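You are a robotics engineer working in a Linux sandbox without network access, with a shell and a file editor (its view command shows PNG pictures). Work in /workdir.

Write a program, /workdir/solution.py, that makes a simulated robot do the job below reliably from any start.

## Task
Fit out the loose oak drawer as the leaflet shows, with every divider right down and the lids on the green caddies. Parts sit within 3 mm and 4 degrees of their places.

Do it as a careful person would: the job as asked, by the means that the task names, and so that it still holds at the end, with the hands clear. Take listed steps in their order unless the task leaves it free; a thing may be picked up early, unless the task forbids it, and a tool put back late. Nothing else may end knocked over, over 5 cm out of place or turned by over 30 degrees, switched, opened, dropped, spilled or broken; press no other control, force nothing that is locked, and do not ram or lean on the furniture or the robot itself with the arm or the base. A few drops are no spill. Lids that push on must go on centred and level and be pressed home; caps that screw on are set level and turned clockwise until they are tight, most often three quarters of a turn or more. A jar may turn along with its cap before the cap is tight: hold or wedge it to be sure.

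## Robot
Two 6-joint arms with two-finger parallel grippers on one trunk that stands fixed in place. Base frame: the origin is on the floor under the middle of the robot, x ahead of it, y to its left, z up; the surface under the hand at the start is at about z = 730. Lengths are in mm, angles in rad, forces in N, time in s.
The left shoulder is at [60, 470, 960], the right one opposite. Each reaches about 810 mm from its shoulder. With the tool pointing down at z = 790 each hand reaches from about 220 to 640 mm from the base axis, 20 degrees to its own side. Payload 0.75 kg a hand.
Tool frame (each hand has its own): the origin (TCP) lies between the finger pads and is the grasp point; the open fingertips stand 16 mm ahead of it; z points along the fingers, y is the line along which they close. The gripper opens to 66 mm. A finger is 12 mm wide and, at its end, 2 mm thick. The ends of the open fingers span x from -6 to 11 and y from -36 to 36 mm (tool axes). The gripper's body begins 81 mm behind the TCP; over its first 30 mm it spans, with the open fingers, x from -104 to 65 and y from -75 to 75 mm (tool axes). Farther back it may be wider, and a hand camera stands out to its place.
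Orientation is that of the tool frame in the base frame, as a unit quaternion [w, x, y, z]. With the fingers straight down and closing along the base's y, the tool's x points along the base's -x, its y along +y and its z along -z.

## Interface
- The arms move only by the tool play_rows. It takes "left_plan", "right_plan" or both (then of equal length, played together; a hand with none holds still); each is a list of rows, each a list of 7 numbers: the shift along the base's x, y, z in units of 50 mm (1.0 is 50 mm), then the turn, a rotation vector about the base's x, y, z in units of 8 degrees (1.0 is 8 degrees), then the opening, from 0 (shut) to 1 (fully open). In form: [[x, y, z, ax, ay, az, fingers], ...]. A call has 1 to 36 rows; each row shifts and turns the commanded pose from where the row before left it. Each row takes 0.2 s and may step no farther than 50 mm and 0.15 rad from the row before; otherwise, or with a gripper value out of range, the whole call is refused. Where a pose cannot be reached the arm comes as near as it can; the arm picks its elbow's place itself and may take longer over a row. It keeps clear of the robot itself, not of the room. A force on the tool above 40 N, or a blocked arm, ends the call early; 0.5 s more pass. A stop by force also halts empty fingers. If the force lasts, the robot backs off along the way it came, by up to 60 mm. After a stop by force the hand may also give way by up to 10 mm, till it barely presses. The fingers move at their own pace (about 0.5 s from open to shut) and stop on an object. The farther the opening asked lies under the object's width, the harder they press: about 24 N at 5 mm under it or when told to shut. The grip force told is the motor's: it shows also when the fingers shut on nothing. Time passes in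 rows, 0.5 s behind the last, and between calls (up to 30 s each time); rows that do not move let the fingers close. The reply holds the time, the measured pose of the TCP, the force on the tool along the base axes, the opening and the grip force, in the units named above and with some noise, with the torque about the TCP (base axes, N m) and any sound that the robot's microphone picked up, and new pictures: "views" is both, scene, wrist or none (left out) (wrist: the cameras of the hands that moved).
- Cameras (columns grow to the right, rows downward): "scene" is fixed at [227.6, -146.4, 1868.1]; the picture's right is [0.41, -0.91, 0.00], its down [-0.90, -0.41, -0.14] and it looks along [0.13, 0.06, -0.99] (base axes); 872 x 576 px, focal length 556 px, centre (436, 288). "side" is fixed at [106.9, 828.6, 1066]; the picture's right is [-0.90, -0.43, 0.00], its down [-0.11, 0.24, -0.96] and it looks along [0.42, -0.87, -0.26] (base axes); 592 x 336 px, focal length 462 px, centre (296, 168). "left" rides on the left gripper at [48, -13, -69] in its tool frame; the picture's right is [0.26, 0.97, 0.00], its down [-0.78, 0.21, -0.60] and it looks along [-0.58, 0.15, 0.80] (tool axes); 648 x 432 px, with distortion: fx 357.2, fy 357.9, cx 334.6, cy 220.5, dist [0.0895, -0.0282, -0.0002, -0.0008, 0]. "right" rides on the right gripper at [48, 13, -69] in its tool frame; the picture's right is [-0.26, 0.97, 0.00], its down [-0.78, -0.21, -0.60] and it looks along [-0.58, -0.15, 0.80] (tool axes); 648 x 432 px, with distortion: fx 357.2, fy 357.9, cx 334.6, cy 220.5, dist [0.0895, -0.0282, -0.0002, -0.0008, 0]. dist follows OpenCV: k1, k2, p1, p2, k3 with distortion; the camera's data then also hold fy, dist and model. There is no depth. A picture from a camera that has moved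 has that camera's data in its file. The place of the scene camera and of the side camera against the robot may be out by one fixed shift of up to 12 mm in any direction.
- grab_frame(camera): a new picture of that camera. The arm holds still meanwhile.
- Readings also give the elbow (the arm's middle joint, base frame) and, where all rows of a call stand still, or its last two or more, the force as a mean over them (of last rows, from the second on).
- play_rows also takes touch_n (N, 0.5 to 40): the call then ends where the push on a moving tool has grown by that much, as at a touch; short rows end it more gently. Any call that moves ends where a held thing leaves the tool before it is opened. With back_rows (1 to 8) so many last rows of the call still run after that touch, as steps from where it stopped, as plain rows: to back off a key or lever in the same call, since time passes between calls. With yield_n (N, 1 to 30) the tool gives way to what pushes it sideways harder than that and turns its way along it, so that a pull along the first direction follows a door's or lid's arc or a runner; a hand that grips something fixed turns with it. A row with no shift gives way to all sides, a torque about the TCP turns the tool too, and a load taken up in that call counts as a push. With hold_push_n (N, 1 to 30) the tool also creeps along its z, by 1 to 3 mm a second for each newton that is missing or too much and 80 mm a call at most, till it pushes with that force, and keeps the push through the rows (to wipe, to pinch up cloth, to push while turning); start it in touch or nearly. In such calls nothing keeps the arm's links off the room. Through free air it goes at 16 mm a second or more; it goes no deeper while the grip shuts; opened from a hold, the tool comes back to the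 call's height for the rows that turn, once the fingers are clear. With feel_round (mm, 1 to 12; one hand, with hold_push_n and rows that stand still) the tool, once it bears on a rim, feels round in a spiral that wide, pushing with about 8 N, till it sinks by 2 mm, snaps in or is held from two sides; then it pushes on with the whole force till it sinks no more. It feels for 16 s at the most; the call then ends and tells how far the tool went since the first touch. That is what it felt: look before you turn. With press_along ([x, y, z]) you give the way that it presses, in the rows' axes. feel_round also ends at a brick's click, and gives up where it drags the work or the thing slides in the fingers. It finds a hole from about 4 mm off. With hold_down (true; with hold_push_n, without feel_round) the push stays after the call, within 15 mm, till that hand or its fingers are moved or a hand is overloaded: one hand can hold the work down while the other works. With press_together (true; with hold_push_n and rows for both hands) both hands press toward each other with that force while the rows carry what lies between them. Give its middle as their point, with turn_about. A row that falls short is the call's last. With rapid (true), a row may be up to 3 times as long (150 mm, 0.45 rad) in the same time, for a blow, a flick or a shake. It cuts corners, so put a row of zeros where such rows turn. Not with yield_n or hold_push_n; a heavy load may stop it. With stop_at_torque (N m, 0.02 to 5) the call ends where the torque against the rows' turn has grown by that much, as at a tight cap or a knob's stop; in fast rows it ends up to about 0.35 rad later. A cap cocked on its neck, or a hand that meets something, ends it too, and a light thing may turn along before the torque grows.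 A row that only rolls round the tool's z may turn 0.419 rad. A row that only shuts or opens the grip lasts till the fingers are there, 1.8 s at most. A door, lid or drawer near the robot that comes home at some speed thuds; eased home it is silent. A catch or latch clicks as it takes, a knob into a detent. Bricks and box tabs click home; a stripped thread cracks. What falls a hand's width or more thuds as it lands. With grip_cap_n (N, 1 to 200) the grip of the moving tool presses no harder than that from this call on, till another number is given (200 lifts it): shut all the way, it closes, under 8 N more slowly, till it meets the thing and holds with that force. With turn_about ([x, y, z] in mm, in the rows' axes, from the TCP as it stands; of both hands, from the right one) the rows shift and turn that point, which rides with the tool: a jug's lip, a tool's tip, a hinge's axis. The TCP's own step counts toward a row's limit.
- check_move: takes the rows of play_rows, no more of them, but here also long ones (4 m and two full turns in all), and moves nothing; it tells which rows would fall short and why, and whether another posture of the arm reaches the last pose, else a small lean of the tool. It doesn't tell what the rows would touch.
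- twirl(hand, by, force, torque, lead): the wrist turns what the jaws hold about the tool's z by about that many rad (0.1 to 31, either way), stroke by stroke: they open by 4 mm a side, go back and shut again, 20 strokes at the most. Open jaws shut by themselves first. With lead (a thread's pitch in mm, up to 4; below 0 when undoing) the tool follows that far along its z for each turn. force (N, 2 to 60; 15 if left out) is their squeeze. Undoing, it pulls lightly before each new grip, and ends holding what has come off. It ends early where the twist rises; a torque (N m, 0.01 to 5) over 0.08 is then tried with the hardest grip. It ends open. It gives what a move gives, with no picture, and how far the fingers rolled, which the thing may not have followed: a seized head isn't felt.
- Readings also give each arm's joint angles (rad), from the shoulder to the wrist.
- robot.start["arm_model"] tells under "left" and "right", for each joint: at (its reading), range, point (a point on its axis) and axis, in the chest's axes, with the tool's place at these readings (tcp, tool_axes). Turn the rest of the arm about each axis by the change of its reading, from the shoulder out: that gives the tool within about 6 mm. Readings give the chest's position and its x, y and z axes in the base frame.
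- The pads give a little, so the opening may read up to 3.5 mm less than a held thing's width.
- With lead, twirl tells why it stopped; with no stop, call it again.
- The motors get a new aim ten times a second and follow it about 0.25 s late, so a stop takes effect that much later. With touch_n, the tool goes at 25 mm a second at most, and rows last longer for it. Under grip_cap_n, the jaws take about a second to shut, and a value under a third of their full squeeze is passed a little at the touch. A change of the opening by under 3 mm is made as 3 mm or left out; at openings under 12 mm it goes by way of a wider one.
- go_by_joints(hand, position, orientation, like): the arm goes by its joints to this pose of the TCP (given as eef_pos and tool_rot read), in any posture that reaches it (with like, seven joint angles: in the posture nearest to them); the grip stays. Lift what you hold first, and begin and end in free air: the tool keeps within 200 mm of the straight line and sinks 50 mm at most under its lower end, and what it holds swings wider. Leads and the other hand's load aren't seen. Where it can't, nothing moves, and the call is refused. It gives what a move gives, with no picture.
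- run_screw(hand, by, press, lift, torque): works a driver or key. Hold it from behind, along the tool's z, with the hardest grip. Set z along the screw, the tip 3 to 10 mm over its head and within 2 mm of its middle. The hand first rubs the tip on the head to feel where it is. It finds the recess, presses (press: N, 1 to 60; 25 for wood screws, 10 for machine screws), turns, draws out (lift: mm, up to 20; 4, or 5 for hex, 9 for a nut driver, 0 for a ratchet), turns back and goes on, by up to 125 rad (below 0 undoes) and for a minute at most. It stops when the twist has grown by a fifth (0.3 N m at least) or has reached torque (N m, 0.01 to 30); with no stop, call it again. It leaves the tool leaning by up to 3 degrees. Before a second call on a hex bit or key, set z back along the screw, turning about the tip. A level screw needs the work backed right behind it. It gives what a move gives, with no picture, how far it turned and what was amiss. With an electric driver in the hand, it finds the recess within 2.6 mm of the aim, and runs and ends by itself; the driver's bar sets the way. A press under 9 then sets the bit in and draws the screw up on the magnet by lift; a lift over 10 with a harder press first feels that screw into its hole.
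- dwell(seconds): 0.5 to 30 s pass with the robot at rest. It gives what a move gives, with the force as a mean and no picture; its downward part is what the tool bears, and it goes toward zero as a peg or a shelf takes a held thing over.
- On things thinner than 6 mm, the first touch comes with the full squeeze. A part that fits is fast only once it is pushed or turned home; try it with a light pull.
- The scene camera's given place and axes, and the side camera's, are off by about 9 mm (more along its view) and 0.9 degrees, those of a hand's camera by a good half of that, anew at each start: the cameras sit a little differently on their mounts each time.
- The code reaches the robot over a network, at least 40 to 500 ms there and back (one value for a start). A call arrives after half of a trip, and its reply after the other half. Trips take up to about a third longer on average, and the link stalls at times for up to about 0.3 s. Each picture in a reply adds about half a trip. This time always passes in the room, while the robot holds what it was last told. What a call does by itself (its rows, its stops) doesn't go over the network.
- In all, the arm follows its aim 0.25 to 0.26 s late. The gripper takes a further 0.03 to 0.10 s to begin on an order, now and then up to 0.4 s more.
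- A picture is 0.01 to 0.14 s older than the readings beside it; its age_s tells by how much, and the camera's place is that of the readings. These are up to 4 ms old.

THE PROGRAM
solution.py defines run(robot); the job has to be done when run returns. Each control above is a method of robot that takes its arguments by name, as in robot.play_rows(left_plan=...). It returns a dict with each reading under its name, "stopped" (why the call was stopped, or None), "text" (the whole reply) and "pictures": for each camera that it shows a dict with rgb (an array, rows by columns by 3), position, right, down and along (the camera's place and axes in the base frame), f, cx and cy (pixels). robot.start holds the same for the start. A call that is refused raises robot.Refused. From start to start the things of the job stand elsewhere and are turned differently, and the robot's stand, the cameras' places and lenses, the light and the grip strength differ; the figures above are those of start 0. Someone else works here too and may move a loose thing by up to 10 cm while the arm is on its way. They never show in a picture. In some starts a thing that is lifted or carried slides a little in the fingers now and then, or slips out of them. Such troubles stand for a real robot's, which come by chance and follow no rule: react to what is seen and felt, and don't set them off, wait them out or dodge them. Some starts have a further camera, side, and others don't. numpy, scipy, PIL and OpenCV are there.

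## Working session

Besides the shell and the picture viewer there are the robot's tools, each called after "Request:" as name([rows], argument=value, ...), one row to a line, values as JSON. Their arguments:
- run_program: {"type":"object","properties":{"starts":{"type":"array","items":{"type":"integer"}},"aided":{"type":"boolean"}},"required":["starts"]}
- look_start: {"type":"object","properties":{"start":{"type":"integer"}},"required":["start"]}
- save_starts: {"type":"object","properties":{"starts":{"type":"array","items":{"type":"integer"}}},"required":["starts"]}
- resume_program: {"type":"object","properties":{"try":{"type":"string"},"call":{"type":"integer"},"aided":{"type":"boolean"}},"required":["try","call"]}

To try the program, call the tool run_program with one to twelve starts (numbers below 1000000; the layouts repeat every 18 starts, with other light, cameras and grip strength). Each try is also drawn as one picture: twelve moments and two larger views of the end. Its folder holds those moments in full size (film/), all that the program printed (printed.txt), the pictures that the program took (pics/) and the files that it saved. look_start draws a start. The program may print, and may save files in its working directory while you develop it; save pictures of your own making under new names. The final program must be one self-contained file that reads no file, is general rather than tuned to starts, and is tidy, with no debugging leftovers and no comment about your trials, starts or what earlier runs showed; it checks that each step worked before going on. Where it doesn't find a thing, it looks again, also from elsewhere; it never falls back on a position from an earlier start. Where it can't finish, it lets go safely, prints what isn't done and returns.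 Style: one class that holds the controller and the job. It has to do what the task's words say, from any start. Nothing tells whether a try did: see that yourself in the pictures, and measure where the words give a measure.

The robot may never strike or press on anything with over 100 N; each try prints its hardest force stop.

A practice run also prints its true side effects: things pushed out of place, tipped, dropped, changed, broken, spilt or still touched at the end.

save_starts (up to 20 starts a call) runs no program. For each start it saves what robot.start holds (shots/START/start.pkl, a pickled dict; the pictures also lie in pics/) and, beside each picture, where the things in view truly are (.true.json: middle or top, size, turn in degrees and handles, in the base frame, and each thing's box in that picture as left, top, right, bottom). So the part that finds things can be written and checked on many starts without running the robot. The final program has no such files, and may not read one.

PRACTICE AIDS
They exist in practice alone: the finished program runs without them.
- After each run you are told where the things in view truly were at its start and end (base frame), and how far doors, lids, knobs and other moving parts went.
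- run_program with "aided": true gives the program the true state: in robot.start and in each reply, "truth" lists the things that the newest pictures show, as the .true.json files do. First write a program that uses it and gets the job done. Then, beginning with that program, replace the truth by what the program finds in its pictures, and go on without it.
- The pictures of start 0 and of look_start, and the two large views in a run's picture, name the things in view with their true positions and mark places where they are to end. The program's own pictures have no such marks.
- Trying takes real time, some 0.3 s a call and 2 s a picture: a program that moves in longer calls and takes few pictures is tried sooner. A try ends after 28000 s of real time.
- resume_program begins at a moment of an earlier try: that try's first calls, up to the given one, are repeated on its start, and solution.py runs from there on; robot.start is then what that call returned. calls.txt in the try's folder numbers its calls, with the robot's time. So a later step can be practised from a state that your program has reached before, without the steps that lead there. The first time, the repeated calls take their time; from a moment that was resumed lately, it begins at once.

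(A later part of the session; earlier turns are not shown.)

```bash
cd /workdir; sed -n 401,800p src/50_job.py
```

```text
        views = [self.scene_view()]
        if self.board is None:
            self.find_bench(views[0])
        self.review(views[0])
        self.recognise(views)
        searched = False
        for _ in range(4):
            doubtful = [part for part in self.parts if not part.sure]
            if not searched and (self.missing() or min(arm.looks for arm in self.arms.values()) < 4):
                views, searched = views + self.take_bearings(), True
            elif doubtful:
                for part in doubtful:
                    views += self.examine(part, views)
            else:
                break
            self.recognise(views)

    # ------------------------------------------------------------ held parts

    def grips(self, arm, grasp):
        return abs(self.width(arm) + 1 - grasp.width) < 3.5

    def check_hold(self, arm):
        """Makes sure that the hand still has its part."""
        if not self.grips(arm, arm.grasp):
            raise Trouble(f"the {arm.held.kind} has slipped in the {arm.hand} hand")

    def doubt_in_hand(self, arm):
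        """How a held part may lie off its known place between the pads."""
        doubt = spread((1.3, 0.5, 1.5), (0.6, 1.4, 1.5) if arm.held.kind == "lid" else (0.35, 1.4, 0.35))
        return carried(doubt, self.tool(arm) @ pose(10 * Z), arm.held.pose[:3, 3])

    def measure_held(self, arm, slack=0.0):
        """Looks at a held part with both cameras, and learns how it lies in the hand if that has changed."""
        part = arm.held
        self.look(list(self.arms.values()), [(part, self.doubt_in_hand(arm))])
        self.check_hold(arm)
        if np.abs(corner_shifts(part.shape, part.pose, self.tool(arm) @ arm.grip)).max() > slack:
            arm.grip = inverse(self.tool(arm)) @ part.pose

    def watch(self, arm, drop=0.0):
        """Brings the free hand to where its camera tells most about the part that this one is about to lower."""
        observer, part, tool = self.arms[OTHER[arm.hand]], arm.held, self.tool(arm)
        box, lower = part.shape.solids[0], pose(-0.3 * drop * Z)
        lowered, hands = make_thing(part.shape, lower @ part.pose), [
            hand_obstacle(pose(-share * drop * Z) @ tool, self.width(arm) + 20) for share in (0.3, 1)]
        points = place(part.pose, block(np.linspace(*box[:, 0], 4), *box.T[1:]))
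        lens, world = self.lens(observer), self.surroundings(part) + [lowered, hands[0]]
        mount, known, options = lens.pose, np.linalg.inv(4 * self.doubt_in_hand(arm)), []
        levers = np.concatenate([np.c_[np.eye(3), np.cross(np.eye(3), point - part.pose[:3, 3]).T] for point in points])
        for _, stance in self.viewpoints(observer, points, (190, 250, 320, 400), leans=(0, -17, -34, -50),
                                         room=30, also=hands):
            lens.pose = stance @ mount
            left = levers @ np.linalg.inv(known + information(lens, lowered, world)) @ levers.T
            options.append((np.log(left.trace()) / 2 + 1.5 * self.awkwardness(observer, stance), stance))
        self.go_to_first(observer, sorted(options, key=lambda option: option[0]))

    # ------------------------------------------------------------ taking and passing parts

    def approach(self, arm, thing, way, doubt):
        """Brings the hand behind its grasp on a thing, and looks at the thing from there."""
        behind = thing.pose @ way.tool @ pose(-62 * Z)
        obstacles = self.surroundings() + self.other_arm(arm)
        openings = [opening for opening in (FULL_OPENING, 48) if opening > way.opening
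                    and clearance(place(behind, hand_points(opening)), obstacles) > 10]
        self.travel(arm, behind, max(openings + [way.opening]))
        if thing is self.drawer:
            self.look([arm])
        else:
            self.look([arm], [(thing, doubt)])
        if thing.agree < 0.5:
            raise Trouble(f"the {thing.kind} is not where it was")

    def pinch(self, arm, tool, opening):
        """Moves the fingers in along their length and shuts them."""
        arm.opening = opening
        self.move(arm, tool @ pose(-40 * Z))
        self.settle(arm, tool @ pose(-26 * Z), 2.0, tries=3)
        for back in (12, 4, 0):
            self.move(arm, tool @ pose(-back * Z), 8)
        self.settle(arm, tool, 1.2, tries=2)
        self.fingers(arm, 0)

    def note_hold(self, arm, part, grasp, meant):
        """Notes how a part lies in the shut fingers, which have lined it up with their pads."""
        if not self.grips(arm, grasp):
            raise Trouble(f"the {arm.hand} hand has missed the {part.kind}")
        miss = offset(inverse(part.pose @ meant) @ self.tool(arm), np.eye(4)) * [1, 0, 1, 0, 1, 0]
        arm.held, arm.grasp, arm.grip = part, grasp, inverse(grasp.pose @ moved(np.eye(4), miss))

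    def take(self, arm, part, grasp, way):
        """Picks up a part that rests somewhere."""
        part.sure = False
        self.approach(arm, part, way, spread((1.5, 1.5, 0.3), (0.3, 0.3, 0.9)))
        self.pinch(arm, part.pose @ way.tool, way.opening)
        part.seat = None
        self.note_hold(arm, part, grasp, way.tool)
        self.move(arm, pose(40 * Z) @ self.tool(arm), 8, free=False)
        self.check_hold(arm)

    def let_go(self, arm, away):
        """Eases the push, opens the fingers as far as there is room, and draws them off by a step."""
        self.drive(arm, [arm.joints], free=False)
        others, arm.held = self.surroundings(arm.held) + self.other_arm(arm), None
        openings = [opening for opening in np.minimum(self.width(arm) + np.array([26, 20, 15]), FULL_OPENING)
                    if clearance(place(self.tool(arm), hand_points(opening)), others) > 2]
        self.fingers(arm, max(openings + [self.width(arm) + 10]))
        self.move(arm, pose(away) @ self.tool(arm), 10, free=False)

    def hand_over(self, giver, taker, grasp):
        """Passes the held part to the other hand, in the air."""
        part = giver.held
        where = meeting(giver, inverse(giver.grip), taker, grasp.pose)
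        if where is None:
            raise Trouble(f"the hands cannot meet at the {part.kind}")
        self.travel(giver, where @ inverse(giver.grip))
        self.watch(giver)
        self.measure_held(giver)
        self.move(giver, where @ inverse(giver.grip))
        opening = min(grasp.width + 18, FULL_OPENING)
        self.travel(taker, part.pose @ grasp.pose @ pose(-60 * Z), opening)
        self.check_hold(giver)
        self.pinch(taker, part.pose @ grasp.pose, opening)
        self.note_hold(taker, part, grasp, grasp.pose)
        self.let_go(giver, -60 * self.tool(giver)[:3, 2])
        self.check_hold(taker)

    def put_down(self, arm):
        """Sets the held part down on a free and level spot."""
        part = arm.held
        self.move(arm, raised(self.tool(arm), BOARD_TOP + 130), 10, free=False)
        others, options = self.surroundings(part), []
        ground, apart = ground_of(others, self.board), self.surroundings(part, self.board)[2:]
        spots = place(self.board.pose, block(range(-150, 100, 50), range(-540, 541, 45), [0]))
        for spot, yaw, roll in itertools.product(spots, range(0, 360, 30), (0, 90, -90, 180)):
            where = pose(spot) @ turn(Z, yaw) @ turn(X, roll)
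            if strain(arm, where @ inverse(arm.grip)) < np.inf:
                points = place(where, part.shape.outline)
                heights = ground(points)
                if np.ptp(heights) < 1 and abs(heights[0] - BOARD_TOP) < BOARD_THICK + 1:
                    lift = pose((heights[0] - points[:, 2].min() + 1) * Z)
                    tool, room = lift @ where @ inverse(arm.grip), clearance(place(lift, points), apart, 40)
                    cost = stance_cost(arm, tool, self.width(arm) + 10, others) + bool(roll) + (40 / (room + 1)) ** 2
                    options.append((cost + np.linalg.norm(offset(tool, self.tool(arm))) / 300, tool))
        cost, tool = min(options, key=lambda option: option[0], default=(np.inf, None))
        if cost == np.inf:
            raise Trouble(f"there is no room to put the {part.kind} down")
        self.travel(arm, pose(40 * Z) @ tool)
        self.settle(arm, pose(8 * Z) @ tool, 2.0, tries=3)
        self.push_through(arm, [pose(-3 * Z) @ tool])
        self.let_go(arm, 60 * Z)

    def empty_hands(self):
        """Lets go of what the fingers are shut on; a part that only one hand holds is put down first."""
        for arm in self.arms.values():
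            if arm.held and self.width(arm) < 2:
                arm.held = None
        for arm in sorted(self.arms.values(), key=lambda arm: arm.held is not None):
            if arm.held and not self.arms[OTHER[arm.hand]].held:
                self.put_down(arm)
            elif arm.opening == 0:
                self.let_go(arm, -60 * self.tool(arm)[:3, 2])

    # ------------------------------------------------------------ putting parts in

    def push_through(self, arm, tools, pace=5.0):
        """Leads the tool through poses that may lie beyond what it touches."""
        path, start = [], tool_at(arm, arm.goal)
        for tool in tools:
            path += self.line(arm, start, tool, 14)
            start = tool
        self.drive(arm, path, pace, pushing=True)

    def press(self, arm, newtons):
        self.drive(arm, [arm.joints + give(arm, -newtons * Z)], 7, pushing=True)

    def misfit(self, part, seat):
        """Where the part's corners are from where they belong, in the drawer's axes."""
        return corner_shifts(part.shape, inverse(self.drawer.pose) @ part.pose, seat)

    def over(self, arm, seat, height, aside=(0, 0)):
        """The tool pose that holds the part so high over its seat."""
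        return self.drawer.pose @ pose([*aside, height]) @ seat @ inverse(arm.grip)

    def sink(self, arm, seat, top, bottom, radius):
        """Lowers the held part between two heights over its seat, circling so that it finds its way in."""
        heights = np.arange(top, max(bottom, 2), -1.4) if radius else []
        tools = [self.over(arm, seat, height, radius * np.array(aside))
                 for height, aside in zip(heights, itertools.cycle(((1, 1), (-1, 1), (-1, -1), (1, -1))))]
        self.push_through(arm, tools + [self.over(arm, seat, bottom)], 7)

    def put_in(self, arm, seat):
        """Lowers the held part into its seat, under the eye of the other hand, and lets it go."""
        part = arm.held
        level, force, home = (10.0, 16.0, 3.5) if part.kind == "lid" else (RIM - FLOOR + 4, 8.0, 8.0)
        self.travel(arm, self.over(arm, seat, level + 30))
        self.check_hold(arm)
        self.watch(arm, level + 30)
        self.measure_held(arm)
        blocked, radius, lever = True, 2.0, part.shape.bounds[1, 0]
        for _ in range(12):
            if blocked:
                self.move(arm, self.over(arm, seat, level + 5), free=False)
                self.settle(arm, self.over(arm, seat, level + 5), 2.0, lever, 1)
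                self.measure_held(arm)
                self.settle(arm, self.over(arm, seat, level + 1), 1.0, lever, 3)
            goal = level - 14 if level > 14 else -3
            self.sink(arm, seat, level, goal, radius if goal > 0 or blocked else 0)
            self.measure_held(arm, 2.5)
            highest = self.misfit(part, seat)[:, 2].max()
            if goal < 0 and highest < home:
                self.press(arm, force)
                break
            blocked = highest > max(goal, 0) + 7 or goal < 0
            level, radius = (highest + 4, min(radius + 0.7, 3.5)) if blocked else (goal, radius)
        else:
            raise Trouble(f"the {part.kind} does not go in")
        self.let_go(arm, 45 * Z)
        part.seat = seat
        self.carry_fitted()
        self.verify(part)

    def verify(self, part):
        """Makes sure that a part sits in its seat, if need be by looking from other sides."""
        views = []
        for attempt in range(3):
            if attempt:
                views += self.examine(part, views)
            self.look(list(self.arms.values()), [(part, spread(0.8, 0.6))])
            if part.seen > 15 and part.agree > 0.5 and self.is_fitted(part):
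                part.sure = True
                return
        raise Trouble(f"the {part.kind} does not sit in its place")

    # ------------------------------------------------------------ the drawer

    def slide_drawer(self, distance):
        """Takes the drawer by its near wall and slides it so far toward the robot."""
        shift, options = pose(-distance * X), []
        for arm, along, yaw, lean in itertools.product(self.arms.values(), (0, 58, -30), (90, -90), (0, -20, 20)):
            grasp = pose([-132, along, RIM - 12]) @ turn(Z, yaw) @ DOWN @ turn(Y, lean) @ pose((4 - TIP) * Z)
            tool = self.drawer.pose @ grasp
            cost = stance_cost(arm, tool, 34, self.surroundings()) + stance_cost(arm, shift @ tool, 34, [self.trunk()])
            options.append((cost + ((along - 15) / 50) ** 2 + (lean / 30) ** 2, arm, grasp))
        cost, arm, grasp = min(options, key=lambda option: option[0])
        if cost == np.inf:
            raise Trouble("neither hand can take the drawer")
        self.approach(arm, self.drawer, Record(tool=grasp, opening=34), None)
        self.pinch(arm, self.drawer.pose @ grasp, 34)
        if not 7 < self.width(arm) < 16:
            raise Trouble("the hand has missed the drawer's wall")
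        start = self.tool(arm)
        way, asked = np.sign(distance), 0.0
        for _ in range(5):
            lacking = abs(distance) + 4 + way * offset(self.tool(arm), start)[0]
            if lacking < 8 or asked > abs(distance) + 75:
                break
            asked += min(lacking, abs(distance) + 80 - asked)
            self.push_through(arm, [pose(-way * asked * X) @ start], 10)
        self.drive(arm, [arm.joints], free=False)
        slid = pose(offset(self.tool(arm), start)[:3] * [1, 1, 0])
        self.drawer.pose = slid @ self.drawer.pose
        self.carry_fitted()
        self.fingers(arm, 34)
        self.move(arm, pose(70 * Z) @ self.tool(arm), free=False)
        self.look_at_drawer(arm, [(self.drawer, resting(2.5, 1.2))])

    def look_at_drawer(self, arm, doubts):
        rim = place(self.drawer.pose, block((-130, 130), (-140, 0, 140), [RIM]))
        self.go_to_first(arm, self.viewpoints(arm, rim, (320, 380)))
        self.look([arm], doubts)

    def drawn(self):
        """How far the drawer has been slid toward the robot."""
        return self.home[0, 3] - self.drawer.pose[0, 3]

    # ------------------------------------------------------------ the job

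    def is_fitted(self, part):
        return any(sits_in(part, kind, seat) for step in STEPS for kind, seat in step)

    def open_seats(self):
        """The places of the leaflet that are still to be filled, in its order."""
        return [(kind, seat) for step in STEPS for kind, seat in step
                if not any(sits_in(part, kind, seat) for part in self.parts)]

    def can_slide(self, distance):
        """Whether there is room to slide the drawer so far toward the robot."""
        loose = [part for part in self.parts if part.seat is None]
        points = place(self.drawer.pose, self.drawer.shape.outline)
        return (distance < 0 or self.drawer.pose[0, 3] - distance - self.trunk().pose[0, 3] > NEAREST_DRAWER) and all(
            clearance(points - share * distance * X, loose) > 0 for share in np.linspace(0, 1, 16))

    def plan(self, kind, seat):
        """The cheapest way to fill a seat: which part, by which holds, and how far to slide the drawer first."""
        grasps, best = self.grasps[kind], Record(cost=np.inf)
        parts = [part for part in self.parts if part.kind == kind and not self.is_fitted(part)]
        parts = [part for part in parts if part.seat is not None] or parts
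        fitted = [part for part in self.parts if self.is_fitted(part)]
        for rough in (False, True):
            picks = [ways_to_pick(self.arms, part, grasps, self.surroundings(part), rough) for part in parts]
            for slide in [0] + [drawn - self.drawn() for drawn in (125, 90, 45, 0) if abs(drawn - self.drawn()) > 25]:
                drawer = pose(-slide * X) @ self.drawer.pose
                overhang = self.board.shape.bounds[0, 0] - (inverse(self.board.pose) @ drawer @ seat)[0, 3]
                extra = SLIDE_COST * bool(slide) + (self.drawn() + slide) / 150 + max(overhang, 0) / 8
                if extra > best.cost or slide and not self.can_slide(slide):
                    continue
                obstacles = [make_thing(thing.shape, pose(-slide * X) @ thing.pose) for thing in [self.drawer] + fitted]
                targets = [Record(seat=seat @ twist, pose=drawer @ seat @ twist) for twist in SHAPES[kind].symmetries]
                puts = ways_to_put(self.arms, grasps, targets, obstacles + self.surroundings(self.drawer, *self.parts))
                for part, ways in zip(parts, picks):
                    route, cost = find_route(self.arms, grasps, ways, puts)
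                    if cost + extra < best.cost:
                        best = Record(cost=cost + extra, slide=slide, part=part, route=route, way=ways[route[0]],
                                      seat=puts[route[-1]].target.seat)
            if best.cost < 6:
                break
        return best

    def fill(self, kind, seat):
        """Brings a part of this kind to the seat, or slides the drawer to where that can be done."""
        if kind == "lid":
            caddy = min((part.seat for part in self.parts if part.kind == "green caddy" and part.seat is not None),
                        key=lambda other: np.linalg.norm(other[:3, 3] - seat[:3, 3]))
            seat = pose([*caddy[:2, 3], seat[2, 3]]) @ turn(Z, heading(caddy))
        plan = self.plan(kind, seat)
        if plan.cost == np.inf:
            raise Trouble(f"no {kind} can be reached")
        if plan.slide:
            return self.slide_drawer(plan.slide)
        holds = [(self.arms[hand], self.grasps[kind][index]) for hand, index in plan.route]
        try:
            self.take(holds[0][0], plan.part, holds[0][1], plan.way)
            for (giver, _), (taker, grasp) in zip(holds, holds[1:]):
                self.hand_over(giver, taker, grasp)
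            self.put_in(holds[-1][0], plan.seat)
        except Trouble:
            for _, grasp in holds:
                grasp.cost += 0.6    # so that the next try is a different one
            raise

    def finish(self):
        """Slides the drawer back to where it stood, and checks the parts that lie on top of the others."""
        if abs(self.drawn()) > 25 and self.can_slide(-self.drawn()):
            self.slide_drawer(-self.drawn())
        uppermost = [part for part in self.parts if part.kind not in (*OAK_DIVIDERS, "green caddy")]
        self.look_at_drawer(self.arms["right"], [(part, spread(0.6, 0.5)) for part in uppermost])
        for part in uppermost:
            if part.seen > 15 and part.agree < 0.5 or not self.is_fitted(part):
                part.sure = False
                self.verify(part)

    def attempt(self, *actions):
        """Does these things in turn; tells whether all went well."""
        try:
            for action in actions:
                action()
            return True
        except (Trouble, self.robot.Refused) as trouble:
            print(f"Trouble: {trouble}.")
            return False

    def fill_all(self):
        for _ in range(3 * sum(KIT.values())):
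            if not self.open_seats():
                return
            self.fill(*self.open_seats()[0])
        raise Trouble("the job makes no headway")

    def do_job(self):
        """Works through the leaflet; after any trouble it frees the hands, looks anew and goes on."""
        done = any(self.attempt(self.empty_hands, self.survey, self.fill_all, self.finish) for _ in range(ATTEMPTS))
        self.attempt(self.empty_hands, *[partial(self.park, arm) for arm in self.arms.values()])
        left = [kind for kind, _ in self.open_seats()]
        print("The drawer is fitted out." if done else f"Not done: {', '.join(left) or 'the last check'}.")


def run(robot):
    DrawerFitter(robot).do_job()
```

```bash
cd /workdir; cat dev/wrap.py dev/x0.py dev/mk.py dev/sum.py dev/lg.py dev/ed.py dev/v.py dev/cl.py; python3 dev/sum.py 23 | cut -c1-220
```

```text
# ======================= development wrapper (not part of the final program)
import pickle as _pk, time as _tm, traceback as _tb, zlib as _zl, base64 as _b64
np.set_printoptions(linewidth=220, suppress=True, precision=1)
NAMES={'lane divider':'lane divider','one-slot divider':'one-slot divider','long walnut divider':'long divider','short walnut divider':'short divider','painted caddy':'green caddy','walnut caddy':'walnut caddy','caddy lid':'lid','loose oak drawer':'drawer','drawer kit board':'board'}
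def from_truth(T):
    out=[]
    for x in T:
        if x['name'] not in NAMES: continue
        k=NAMES[x['name']]; P=pose(x['centre'])@turn(Z,x['yaw'])
        if k=='drawer': P=P@turn(Z,180)@pose([0,-23.5,-50])
        if k=='board': P=P@turn(Z,90)@pose([0,0,-2])
        if k=='lid': P=P@pose([0,0,-7.5])
        if x['tilt']>80: P=P@turn(X,90)
        t=make_thing(SHAPES[k],P); t.tilt=x['tilt']; t.seat=None; out.append(t)
    return out
def draw(view,things,world,scale=1.5,label=''):
    im=view.rgb.copy(); im[~view.free]=im[~view.free]//2+[40,0,40]
    im=cv2.resize(im,None,fx=scale,fy=scale,interpolation=cv2.INTER_CUBIC)
    for t in things:
        s=edge_samples(view,t,world,5)
        for u in (project(view,place(t.pose,s.points))+.5)*scale-.5: cv2.circle(im,tuple((u*16).round().astype(int)),12,(0,0,255),-1,cv2.LINE_AA,4)
    cv2.putText(im,label,(4,14),0,.5,(255,255,0))
    return im
def six(v): return np.r_[v[:3],np.degrees(v[3:])].round(1)
class Spy:
    def __init__(s,robot): s.robot=robot; s.start=robot.start; s.Refused=robot.Refused; s.calls=[]; s.n=0
    def __getattr__(s,name):
        def f(**kw):
            r=getattr(s.robot,name)(**kw); s.n+=1
            q=dict(r)
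            if q.get('pictures'): q['pictures']={c:{**p,'rgb':cv2.imencode('.png',np.asarray(p['rgb']))[1]} for c,p in q['pictures'].items()}
            s.calls.append((name,kw,q)); return r
        return f
class Dev(DrawerFitter):
    shots=0; quiet=False
    def note(s,*a):
        print('[%d t%.0f]'%(s.robot.n,s.reply['time']),*a,file=s.out,flush=True)
    def use_truth(s):
        T=from_truth(s.robot.start['truth'])
        s.board=[t for t in T if t.kind=='board'][0]; s.drawer=[t for t in T if t.kind=='drawer'][0]
        s.parts=[t for t in T if t.kind in s.grasps]; s.home=s.drawer.pose
        for p in s.parts: p.sure=True
    def look(s,arms,doubts=(),**kw):
        doubts=list(doubts); old=[t.pose for t,_ in doubts]; d0=s.drawer.pose
        views=super().look(arms,doubts,**kw)
        for v in views:
            s.shots+=1
            s.note(' look#%d'%s.shots,v.arm.hand,'agree %.2f/%d'%(v.agree,v.seen),'cam',six(offset(v.pose,v.expected)),'drawer %.2f/%d'%(s.drawer.agree,s.drawer.seen),six(offset(s.drawer.pose,d0))[[0,1,5]])
            cv2.imwrite('v%03d.jpg'%s.shots,draw(v,[s.board,s.drawer]+[t for t,_ in doubts],s.surroundings(),1.5,str(s.shots))[...,::-1])
        for (t,_),o in zip(doubts,old): s.note('   ',t.kind,'%.2f/%d'%(t.agree,t.seen),'moved',six(offset(t.pose,o)),'sd',six(np.sqrt(np.diag(t.covariance))*10)/10)
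        return views
    def true_misfit(s,kind,seat):
        T=from_truth(s.reply.get('truth') or []); dr=[t for t in T if t.kind=='drawer']; c=[t for t in T if t.kind==kind]
        if not dr or not c: return 'no truth'
        t=min(c,key=lambda t:np.linalg.norm(t.pose[:3,3]-(dr[0].pose@seat)[:3,3])); o=six(offset(inverse(dr[0].pose)@t.pose,seat)); n=len(t.shape.symmetries)
        return 'TRUE %s yaw %.1f tilt %.1f'%(o[:3],(o[5]+180/n)%(360/n)-180/n,t.tilt)
    def put_in(s,arm,seat,*a):
        s._seat=seat; p=arm.held; s.note('PUT',p.kind,arm.hand); r=super().put_in(arm,seat,*a)
        s.note('DONE',p.kind,'est',six(offset(p.seat,seat)) if p.seat is not None else None,s.true_misfit(p.kind,seat)); s._seat=None; return r
    def measure_held(s,arm,*a,**k):
        r=super().measure_held(arm,*a,**k)
        if getattr(s,'_seat',None) is not None: s.note('    est',six(offset(inverse(s.drawer.pose)@arm.held.pose,s._seat)),s.true_misfit(arm.held.kind,s._seat),'grip',six(offset(arm.grip,inverse(arm.grasp.pose))))
        return r
    def sink(s,arm,seat,*a,**k):
        s.note('  sink',np.round(a,1),'from',six(offset(inverse(s.drawer.pose)@arm.held.pose,seat))); r=super().sink(arm,seat,*a,**k)
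        s.note('  sunk to',six(offset(inverse(s.drawer.pose)@arm.held.pose,seat)),'cmd err',six(offset(s.tool(arm),tool_at(arm,arm.goal)))); return r
    def plan(s,kind,seat,*a):
        t=_tm.process_time(); p=super().plan(kind,seat,*a)
        s.note('PLAN',kind,seat[:2,3],'cost %.1f'%p.cost,*(('slide %.0f'%p.slide,p.route,p.part.pose[:3,3],'lean %.0f'%np.degrees(np.arccos(-(p.part.pose@p.way.tool)[2,2]))) if p.cost<np.inf else ()),'cpu %.1f'%(_tm.process_time()-t)); return p
    def note_hold(s,arm,part,grasp,meant):
        s.note('  pinch miss',six(offset(inverse(part.pose@meant)@s.tool(arm),np.eye(4))),s.width(arm)); super().note_hold(arm,part,grasp,meant)
    def check_hold(s,arm):
        if abs(s.width(arm)+1.5-arm.grasp.width)>2: s.note('  hold',arm.hand,s.width(arm))
        super().check_hold(arm)
    def recognise(s,views):
        t=_tm.process_time(); old=[p for p in s.parts if p.sure]; super().recognise(views); T=from_truth(s.reply.get('truth') or [])
        s.note('RECOGNISE',len(views),'cpu %.0f'%(_tm.process_time()-t),' | '.join('%s%s %.0f,%.0f,%.0f t%.0f %.2f/%d%s'%(p.kind[:5],'' if p.sure else '?',*p.pose[:3,3],np.degrees(np.arccos(np.clip(p.pose[2,2],-1,1))),p.agree,p.seen,' m%.1f'%p.margin if p.margin<np.inf else '') for p in s.parts if not any(p is o for o in old) and (len(views)>1 or old)),dict(s.missing()))
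        if len(views)==1: s.shots+=1; cv2.imwrite('v%03d.jpg'%s.shots,draw(views[0],[s.drawer]+s.parts,s.surroundings(),1.5,str(s.shots))[...,::-1])
    def attempt(s,*acts):
        def wrap(a):
            def f():
                try: a()
                except (Trouble,s.robot.Refused) as e: s.note('TROUBLE',e,'@',' '.join(x.name for x in _tb.extract_tb(e.__traceback__)[1:] if x.name not in('drive','play'))); s.troubles+=1; raise
            return f
        if s.troubles>=s.MAXT: raise RuntimeError('too many troubles')
        return super().attempt(*map(wrap,acts))
    troubles=0; MAXT=8
    def fill(s,kind,seat):
        s.checkpoint('s%d'%(13-len(s.open_seats()))); return super().fill(kind,seat)
    def put_down(s,arm): s.note('PUTDOWN',arm.held.kind); super().put_down(arm)
    def slide_drawer(s,d): super().slide_drawer(d); s.note('SLID',round(d),'drawn %.0f yaw %.1f'%(s.drawn(),heading(s.drawer.pose)))
    def checkpoint(s,name):
        st={k:v for k,v in vars(s).items() if k in('arms','scene','board','drawer','parts','home','shots')}
        class P(_pk.Pickler):
            def persistent_id(_,o):
                for k,v in SHAPES.items():
                    if o is v: return k
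                if isinstance(o,np.ndarray) and o.size>50000: return ('big',o.shape,o.dtype.str)
        with open('cp_%s_%d.pkl'%(name,s.robot.n),'wb') as f: P(f).dump(st)
    def restore(s,blob):
        import io
        class U(_pk.Unpickler):
            def persistent_load(_,k): return np.ones(k[1],k[2]) if isinstance(k,tuple) else SHAPES[k]
        st=U(io.BytesIO(_zl.decompress(_b64.b64decode(blob)))).load(); s.robot.n=CALL0
        vars(s).update(st); s.sense(s.robot.start)
def run(robot):
    spy=Spy(robot); t0=_tm.time()
    if STATE:
        class Fake:
            pass
        spy.start=dict(robot.start); spy.start['pictures']={h:dict(right=X,down=Y,along=Z,position=0*Z,rgb=np.zeros((4,4,3),np.uint8),f=1,cx=1,cy=1) for h in SIDE}
    d=Dev(spy); d.out=open('out.txt','w')
    if STATE: d.restore(STATE)
    try: main(d)
    except Exception:
        print(_tb.format_exc()[-120:]); d.note(_tb.format_exc())
    finally:
        d.note('end, real %.0f s, cpu %.0f s, MB %d'%(_tm.time()-t0,_tm.process_time(),__import__('resource').getrusage(0).ru_maxrss/1e3)); _pk.dump((dict(robot.start),spy.calls),open('calls.pkl','wb'))
def main(d):
    if STATE: d.attempt(d.fill_all,d.finish) or d.do_job()
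    else: d.do_job()
# usage: mk.py experiment [checkpoint.pkl]
import sys,glob,zlib,base64,re
s=''.join(open(f).read() for f in sorted(glob.glob('/workdir/src/*.py')))
s=s.split('\n\ndef run(robot)')[0]
s+=open('/workdir/dev/wrap.py').read()
if len(sys.argv)>2:
    s+='STATE=%r\nCALL0=%s\n'%(base64.b64encode(zlib.compress(open(sys.argv[2],'rb').read())).decode(),re.findall(r'_(\d+)\.pkl',sys.argv[2])[0])
else: s+='STATE=None\n'
s+=open('/workdir/dev/%s.py'%sys.argv[1]).read()
open('/workdir/solution.py','w').write(s); compile(s,'solution.py','exec')
# sum.py RUNNO : short summary of each start of a run
import sys,glob,re
for f in sorted(glob.glob('/workdir/runs/%03d_start*/out.txt'%int(sys.argv[1]))):
    print('==',f.split('/')[-2]); line=[]
    for l in open(f):
        l=re.sub(r' +',' ',l.strip()).replace('[ ','[')
        m=re.match(r'\[(\d+) t(\d+)\] DONE (\w+).*TRUE \[(.*)\] yaw (\S+) tilt (\S+)',l)
        if m:
            v=[float(x) for x in m[4].split()]; line.append('%s@%s'%(m[3],m[1])+('' if max(map(abs,v))<1.6 and abs(float(m[5]))<2.5 and float(m[6])<1 else '(%s y%s t%s)'%(m[4],m[5],m[6])))
        elif ' DONE ' in l: line.append(l.split()[3]+'@'+l[1:].split()[0]+'?')
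        elif ' sink ' in l: line.append('.')
        elif re.search('SLID|NUDGE|PUTDOWN',l): line.append('<'+l.split('] ')[1]+'>')
        elif re.search(r'TROUBLE|Error|end, real',l) or 'RECOG' in l and ('?' in l or '{}' not in l) and 'RECOGNISE 1 ' not in l:
            if 'RECOG' in l: l=l.split(' cpu')[0]+' '+' | '.join(x for x in l.split(' | ') if '?' in x)[-150:]+(l[l.rindex('{'):] if '{}' not in l else '')
            print(' '.join(line).replace('. ','.')+'\n'*bool(line)+'  '+l[:230]); line=[]
# lg.py RUN a b [filter-out regex]: log lines between calls a and b
import sys,re,glob
r=glob.glob('/workdir/runs/%s*'%sys.argv[1])[0]; a,b=int(sys.argv[2]),int(sys.argv[3]); x=sys.argv[4] if len(sys.argv)>4 else 'look#|moved|sunk|sink'
for l in open(r+'/out.txt'):
    m=re.match(r'\[(\d+) ',l)
    if m and a<=int(m[1])<=b and not re.search(x,l): print(re.sub(r'\s+',' ',l).replace('[ ','[')[:150])
import re
def sub(f,a,b):
    f='/workdir/'+f; s=open(f).read(); assert s.count(a)==1,(f,s.count(a),a); open(f,'w').write(s.replace(a,b))
def method(name,new,f='src/50_job.py',ind='    '):
    """replace a method (or top level function with ind='') by new text"""
    f='/workdir/'+f; s=open(f).read()
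    m=re.search(r'^%sdef %s\(.*?(?=^%s(def |# ---|class )|^[A-Za-z#]|\Z)'%(ind,name,ind),s,re.S|re.M); assert m,name
    tail=re.search(r'\n*$',m[0])[0]
    open(f,'w').write(s[:m.start()]+(new.strip('\n')+tail if new else '')+s[m.end():])
# v.py RUN n n n -> pics/a.png
import sys,cv2,numpy as np,glob
r=glob.glob('/workdir/runs/%s*'%sys.argv[1])[0] if sys.argv[1]!='fake' else '/workdir/fake'
ims=[cv2.imread('%s/v%03d.jpg'%(r,int(n))) for n in sys.argv[2:]]
sc=1 if len(ims)==1 else .8 if len(ims)<=4 else .55; cols=1 if len(ims)==1 else 2 if len(ims)<=4 else 3
ims=[cv2.resize(i,(int(972*sc),int(648*sc)),interpolation=cv2.INTER_AREA) for i in ims]
while len(ims)%cols: ims.append(ims[0]*0)
cv2.imwrite('/workdir/pics/a.png',np.vstack([np.hstack(ims[i:i+cols]) for i in range(0,len(ims),cols)]))
# cl.py RUN a b [name]: raw calls
import pickle,numpy as np,sys,glob,re
st,c=pickle.load(open(glob.glob('/workdir/runs/%s*'%sys.argv[1])[0]+'/calls.pkl','rb')); name=sys.argv[4] if len(sys.argv)>4 else 'loose oak drawer'
o=int(re.match(r'\[(\d+)',open(glob.glob('/workdir/runs/%s*'%sys.argv[1])[0]+'/out.txt').readlines()[-1])[1])-len(c)
for i in range(int(sys.argv[2]),int(sys.argv[3])+1):
    n,k,q=c[i-1-o]; h='left' if 'left_plan' in k else 'right'
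    print(i,h[0],len(k[h+'_plan']),'t%.0f'%q['time'],q[h+'_eef_pos'],'w',q[h+'_gripper_width'],'F',np.round(q[h+'_wrist_force']).astype(int),(q['stopped'] or '')[:60],*[ (x['centre'],x['yaw'],x['tilt']) for x in q.get('truth') or [] if x['name']==name and q.get('pictures')], np.round(np.sum(k[h+'_plan'],0)[:3]*50).astype(int))
== 023_start18
  [31 t117] RECOGNISE 14 short? 586,-306,759 t0 0.85/133 m1.3 {}
....one@76 ....lane@123 ....lane@156
  [159 t496] TROUBLE the long divider is not where it was @ fill_all fill fill take approach
  [166 t536] TROUBLE the long divider is not where it was @ fill_all fill fill take approach
......long@233 ....short@268 ....short@296 ....green@327 ....green@360 ....walnut@392 ....walnut@422 .lid@450(-2.4 1.1 0.5 y-0.7 t0.0) .lid@475(0.4 1.7 0.5 y0.5 t0.0)
  [480 t1292] end, real 1885 s, cpu 260 s, MB 942
== 023_start19
  [29 t110] RECOGNISE 13 short? 569,-288,755 t0 0.92/114 m2.4 {}
.......one@84 <SLID 124 drawn 120 yaw 1.4> ....lane@130 ....lane@164(-0.4 1.6 0. y0.0 t0.0) ............
  [260 t688] TROUBLE the long divider does not go in @ fill_all fill fill put_in put_in
<PUTDOWN long divider>
  [275 t741] TROUBLE the long divider is not where it was @ fill_all fill fill take approach
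....long@327 ....short@377 <SLID -31 drawn 88 yaw 2.4> .....short@432 ....green@464
  [474 t1224] TROUBLE the right hand has missed the green caddy @ fill_all fill fill take note_hold note_hold
  [482 t1252] RECOGNISE 2 [482 t1252] RECOGNISE 2 cpu 5 green? 416,-359,778 t127 0.43/75 {}
....green@516 ....walnut@550 ....walnut@583 .lid@607 .lid@636(-1.2 1.6 0.5 y0.5 t0.0) <SLID -89 drawn -2 yaw 5.6>
  [658 t1668] end, real 2416 s, cpu 333 s, MB 949
== 023_start20
....one@64 ....lane@94 ....lane@127 .....long@168(-2.-0.5 0. y0.0 t0.0) ....short@214 ....short@249 ....green@281 ....green@312(-2.5 -1.0. y-1.0 t0.0) ....walnut@346(-2.5 -2.0. y-1.0 t0.0) .....walnut@390(-3.5 -1.0. y0.0
  [446 t1113] end, real 1710 s, cpu 229 s, MB 1035
== 023_start21
  [31 t114] RECOGNISE 14 short? 581,-342,759 t0 0.88/183 m0.9 {}
....one@66 ....lane@114 ....lane@146 ......long@210 <SLID 45 drawn 48 yaw -2.8> ......short@274 ....short@304 ....green@332 ....green@362 ....walnut@391(-3.2 -1.5 0. y0.0 t0.0) ....walnut@424(0.8 -1.6 0. y0.0 t0.0) .lid@
  [499 t1256] end, real 1886 s, cpu 263 s, MB 966
```

```bash
cd /workdir; cat /tmp/mon | tail -5; python3 dev/lg.py 023_start18 150 180 'sunk|sink' | cut -c1-170; echo; python3 dev/lg.py 023_start19 165 285 'look#|moved' | cut -c1-170
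```

```text
3040 9
3041 9
3035 9
3037 9
3040 9
[151 t474] look#61 left agree 0.92/57 cam [0.1 -0.1 -0. -0. -0. 0. ] drawer 0.92/140 [-0. -0. -0.] 
[151 t474] look#62 right agree 0.95/218 cam [0.2 0.1 -0.2 0.1 -0. -0.1] drawer 0.92/140 [-0. -0. -0.] 
[151 t474] lane divider 0.98/92 moved [-0.1 -0.2 -0.4 -0.1 0. 0. ] sd [0.4 0.4 0.3 0.2 0.3 0.3] 
[151 t474] est [0.7 0.9 -0.6 0.1 0.1 0.1] TRUE [0. 1.5 0. ] yaw 0.0 tilt 0.0 grip [-0.7 -0.3 0.4 0.4 -0.6 -0.4] 
[156 t482] look#63 left agree 0.79/227 cam [-0. -0.2 -0.3 -0. -0.1 0.1] drawer 0.76/256 [0. -0.3 0. ] 
[156 t482] look#64 right agree 0.90/268 cam [0.3 -0.4 -0.2 0. 0. -0. ] drawer 0.76/256 [0. -0.3 0. ] 
[156 t482] lane divider 0.96/185 moved [0. 1. -0.2 0. -0.1 -0.1] sd [0.3 0.4 0.3 0.1 0.3 0.1] 
[156 t482] DONE lane divider est [-0. 1.2 -0.2 0. -0.1 -0.1] TRUE [0. 1.5 0. ] yaw 0.0 tilt 0.0 
[156 t482] PLAN long divider [0. -74.] cost 3.1 slide 0 (('left', 76), ('right', 116)) [550.2 370.4 755. ] lean 24 cpu 0.8 
[159 t496] look#65 left agree 0.69/334 cam [-1. 0.3 -1. -0. 0.1 -0. ] drawer 0.00/0 [0. 0. 0.] 
[159 t496] long divider 0.36/74 moved [0. 0. 0. 0. 0. 0.] sd [0.6 0.4 0.3 0.3 0.3 0.2] 
[159 t496] TROUBLE the long divider is not where it was @ fill_all fill fill take approach 
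[162 t510] RECOGNISE 1 cpu 4 long ? 549,370,755 t2 0.98/41 m2.0 {} 
[164 t521] look#67 left agree 0.80/194 cam [-0.4 -0.1 -0.9 -0. 0.1 -0.1] drawer 0.00/0 [0. 0. 0.] 
[164 t521] RECOGNISE 2 cpu 5 long 550,370,755 t1 0.95/165 m9.8 {} 
[164 t521] PLAN long divider [0. -74.] cost 3.2 slide 0 (('left', 80), ('right', 114)) [550. 370.2 755.2] lean 34 cpu 1.0 
[166 t536] look#68 left agree 0.69/298 cam [-0.2 -0. -0.4 -0.1 0. -0.1] drawer 0.00/0 [0. 0. 0.] 
[166 t536] long divider 0.40/74 moved [0. 0. 0. 0. 0. 0.] sd [0.5 0.4 0.3 0.3 0.3 0.2] 
[166 t536] TROUBLE the long divider is not where it was @ fill_all fill fill take approach 
[168 t544] RECOGNISE 1 cpu 4 long ? 549,369,756 t2 0.98/41 m1.8 {} 
[170 t556] look#70 left agree 0.80/186 cam [-0.1 0. -0.2 -0. 0. 0. ] drawer 0.00/0 [0. 0. 0.] 
[170 t556] RECOGNISE 2 cpu 5 long 550,370,755 t1 0.95/169 m10.5 {} 
[170 t556] PLAN long divider [0. -74.] cost 3.1 slide 0 (('left', 134), ('right', 88)) [549.9 370.2 755.3] lean 24 cpu 1.0 
[172 t566] look#71 left agree 0.90/272 cam [-0.1 -0.4 -0.5 0.1 0.1 -0. ] drawer 0.00/0 [0. 0. 0.] 
[172 t566] long divider 0.90/129 moved [0.2 0.1 0. -0.3 -0.2 -0.1] sd [1.1 0.7 0.3 0.2 0.3 0.1] 

[173 t495] pinch miss [0.4 0.4 0.8 -0. -0. 0.1] 7.4 
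[174 t497] PUT long divider left 
[178 t518] est [1.6 4.7 76.7 -0. -3. -1.2] TRUE [-1.6 8.5 70. ] yaw 1.0 tilt 2.0 grip [-5. -4. -7.6 2. -1.5 2.1] 
[181 t523] est [-1.1 -0.9 54.1 -0.1 -0.2 0.1] TRUE [-4.6 4.6 47. ] yaw 2.0 tilt 2.0 grip [-5. -4. -7.6 2. -1.5 2.1] 
[184 t527] sink [49. 35. 2.] from [-0.9 0.5 47.6 0.1 0.2 0. ] 
[185 t532] sunk to [-0.7 -3.8 48.5 -1.1 -0.3 -0.4] cmd err [-0.7 -3.1 13. -1.1 -0.3 -0.4] 
[186 t533] est [-0.6 -4.9 48.5 -1.1 -0.3 -0.4] TRUE [-3.7 1.5 40. ] yaw 2.0 tilt 2.0 grip [-5. -4. -7.6 2. -1.5 2.1] 
[189 t537] est [1.4 -0.9 62.7 -0.1 -0.2 -0.1] TRUE [-1.6 6.5 54. ] yaw 2.0 tilt 3.0 grip [-5. -4. -7.6 2. -1.5 2.1] 
[192 t541] sink [53.2 39.2 2.7] from [0.8 0.7 53.6 0.2 -0.1 -0.1] 
[193 t546] sunk to [-0.7 -2. 46.6 -0.9 -0.1 -0. ] cmd err [-0.6 -1.8 7.3 -0.9 -0.1 -0. ] 
[194 t547] est [-0.6 -2.1 46.5 -0.9 -0.1 -0.1] TRUE [-3.6 4.5 37. ] yaw 2.0 tilt 4.0 grip [-5. -4. -7.6 2. -1.5 2.1] 
[197 t552] est [-0.1 0.6 52.2 0.1 0.1 -0.2] TRUE [-3.6 7.5 42. ] yaw 2.0 tilt 4.0 grip [-5. -4. -7.6 2. -1.5 2.1] 
[200 t556] sink [50.7 36.7 3.4] from [-0.5 0.9 48.9 -0. 0.1 0.1] 
[201 t561] sunk to [-0.3 -2.8 46.8 -0.9 -0.3 0.3] cmd err [-0.3 -3.2 9.7 -0.9 -0.3 0.3] 
[202 t562] est [-0.3 -2.8 46.8 -0.8 -0.3 0.4] TRUE [-3.6 4.5 37. ] yaw 3.0 tilt 4.0 grip [-5. -4. -7.6 2. -1.5 2.1] 
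[204 t565] est [0.2 -1. 57.1 -0.3 0.1 0.1] TRUE [-2.6 6.5 47. ] yaw 3.0 tilt 4.0 grip [-5. -4. -7.6 2. -1.5 2.1] 
[206 t569] sink [51.5 37.5 3.5] from [-0.2 -0.5 52.9 0. -0.1 -0.2] 
[207 t574] sunk to [-0.4 -2.4 46.8 -0.7 -0.4 -0.1] cmd err [-0.4 -2.1 8.7 -0.7 -0.4 -0.1] 
[208 t575] est [-0.5 -1.7 46.8 -0.7 -0.4 -0.1] TRUE [-3.6 4.5 37. ] yaw 2.0 tilt 4.0 grip [-5. -4. -7.6 2. -1.5 2.1] 
[211 t579] est [0.1 0.2 54.4 0.3 0.2 -0.1] TRUE [-2.6 7.5 45. ] yaw 3.0 tilt 5.0 grip [-5. -4. -7.6 2. -1.5 2.1] 
[214 t584] sink [51.7 37.7 3.5] from [-0.3 -1.5 50.5 -0.1 -0.3 -0.5] 
[215 t589] sunk to [-0.5 -0.4 46.4 -0.5 -0.1 0.3] cmd err [-0.5 -0.8 8.5 -0.5 -0.2 0.3] 
[216 t590] est [-0.4 -0.7 46.4 -0.5 -0.1 0.2] TRUE [-3.6 6.5 37. ] yaw 3.0 tilt 4.0 grip [-5. -4. -7.6 2. -1.5 2.1] 
[218 t593] est [0.5 -1.9 57.3 -0.2 2.1 -0.3] TRUE [-2.6 6.5 49. ] yaw 3.0 tilt 4.0 grip [-4.8 -4.7 -6.4 2.3 0.6 2.4] 
[219 t596] sink [50.8 36.8 3.5] from [-0.4 -0.2 52.4 0.3 0.2 -0.1] 
[220 t601] sunk to [-0. -1.9 49.2 -0.9 -0.7 0.5] cmd err [-0. -2.7 11.3 -0.8 -0.7 0.5] 
[221 t602] est [-0. -2.1 49.2 -0.9 -0.7 0.5] TRUE [-3.6 7.5 37. ] yaw 4.0 tilt 4.0 grip [-4.8 -4.7 -6.4 2.3 0.6 2.4] 
[223 t606] est [1. -1.4 57.9 -0.6 2.4 -0. ] TRUE [-2.6 7.5 49. ] yaw 3.0 tilt 4.0 grip [-4.3 -5.3 -2.7 2.5 3.2 2.5] 
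[226 t610] sink [54.8 40.8 3.5] from [0.2 -0.7 57.4 -0.3 -0. 0.1] 
[227 t616] sunk to [-0.1 -1.5 49.6 -0.9 -0.4 0.2] cmd err [-0.1 -1.8 8.1 -0.9 -0.4 0.2] 
[228 t617] est [0.1 -1.4 49.4 -0.9 -0.3 0.3] TRUE [-3.6 7.5 38. ] yaw 4.0 tilt 3.0 grip [-4.3 -5.3 -2.7 2.5 3.2 2.5] 
[230 t620] est [0.7 -0.5 58.5 -0.4 1.4 0.1] TRUE [-2.6 8.5 50. ] yaw 3.0 tilt 4.0 grip [-3.6 -5.6 -0.2 2.6 4.7 2.6] 
[233 t625] sink [54.2 40.2 3.5] from [-0.1 -1.1 56.7 -0.1 -0.2 -0.2] 
[234 t631] sunk to [0.2 -1. 48.4 -0.8 -0.2 0.5] cmd err [0.2 -1.7 7.9 -0.8 -0.2 0.5] 
[235 t632] est [0.1 -0.6 48.4 -0.8 -0.2 0.5] TRUE [-3.6 8.5 37. ] yaw 4.0 tilt 4.0 grip [-3.6 -5.6 -0.2 2.6 4.7 2.6] 
[237 t635] est [-1.3 -0.8 57.4 -0.5 0.5 0.5] TRUE [-4.6 7.6 46. ] yaw 4.0 tilt 4.0 grip [-3.6 -5.6 -0.2 2.6 4.7 2.6] 
[239 t638] sink [53. 39. 3.5] from [-0.3 -0.6 53.4 -0.1 0.2 0.2] 
[240 t645] sunk to [0.2 -1.4 49. -0.7 -0.6 0.2] cmd err [0.1 -1.7 9.1 -0.7 -0.6 0.2] 
[241 t645] est [0. -1.4 49. -0.7 -0.6 0.1] TRUE [-3.6 7.5 37. ] yaw 4.0 tilt 4.0 grip [-3.6 -5.6 -0.2 2.6 4.7 2.6] 
[243 t649] est [-0.2 -1.4 63.4 -0.2 -0.3 -0.1] TRUE [-3.6 7.5 51. ] yaw 3.0 tilt 4.0 grip [-3.6 -5.6 -0.2 2.6 4.7 2.6] 
[246 t653] sink [54.4 40.4 3.5] from [0.3 -1.5 56.9 -0.2 -0.2 -0.2] 
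[247 t659] sunk to [-0. -0.9 48.7 -0.7 -0.4 0.5] cmd err [-0. -1.7 7.7 -0.7 -0.4 0.5] 
[248 t660] est [0.1 -0.9 48.7 -0.7 -0.4 0.5] TRUE [-2.6 7.5 37. ] yaw 4.0 tilt 4.0 grip [-3.6 -5.6 -0.2 2.6 4.7 2.6] 
[250 t664] est [0.7 -1. 55.1 -0.7 1.9 -0.1] TRUE [-2.6 8.5 46. ] yaw 4.0 tilt 4.0 grip [-2.8 -5.8 2.8 2.7 6.7 2.7] 
[251 t666] sink [53.5 39.5 3.5] from [0.2 -0. 55.2 -0.1 -0.2 0.1] 
[252 t672] sunk to [0.3 -0.4 48.6 -0.8 -0.3 0.5] cmd err [0.3 -1.1 8.5 -0.8 -0.4 0.5] 
[253 t673] est [0.2 -0.4 48.7 -0.8 -0.3 0.5] TRUE [-3.6 8.5 37. ] yaw 4.0 tilt 4.0 grip [-2.8 -5.8 2.8 2.7 6.7 2.7] 
[255 t676] est [0.9 0.8 55.2 -0.3 2.1 0.1] TRUE [-3.5 10.5 46. ] yaw 4.0 tilt 4.0 grip [-1.9 -6.2 5.3 2.7 8.8 2.7] 
[258 t681] sink [53.5 39.5 3.5] from [0.2 -2. 58.1 -0.3 -0.1 -0.1] 
[259 t687] sunk to [0.1 -0. 49.5 -0.8 -0.6 0.5] cmd err [0. -0.7 8.9 -0.8 -0.6 0.5] 
[260 t688] est [0.2 0.1 49.4 -0.7 -0.6 0.4] TRUE [-3.5 9.5 37. ] yaw 4.0 tilt 4.0 grip [-1.9 -6.2 5.3 2.7 8.8 2.7] 
[260 t688] TROUBLE the long divider does not go in @ fill_all fill fill put_in put_in 
[260 t688] PUTDOWN long divider 
[271 t720] RECOGNISE 1 cpu 4 long ? 573,242,755 t1 0.87/33 m1.4 {} 
[273 t731] RECOGNISE 2 cpu 6 long 574,242,755 t1 0.94/112 m9.3 {} 
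[273 t731] PLAN long divider [0. -74.] cost 3.8 slide 0 (('left', 146),) [573.5 241.6 755.5] lean 12 cpu 0.8 
[275 t741] TROUBLE the long divider is not where it was @ fill_all fill fill take approach 
[277 t746] RECOGNISE 1 cpu 4 long ? 573,242,755 t1 0.90/35 m1.6 {} 
[279 t756] RECOGNISE 2 cpu 5 long 573,241,755 t1 0.96/111 m9.2 {} 
[279 t756] PLAN long divider [0. -74.] cost 3.9 slide 0 (('left', 134), ('right', 88)) [573.5 241.4 755.4] lean 24 cpu 0.7 
```

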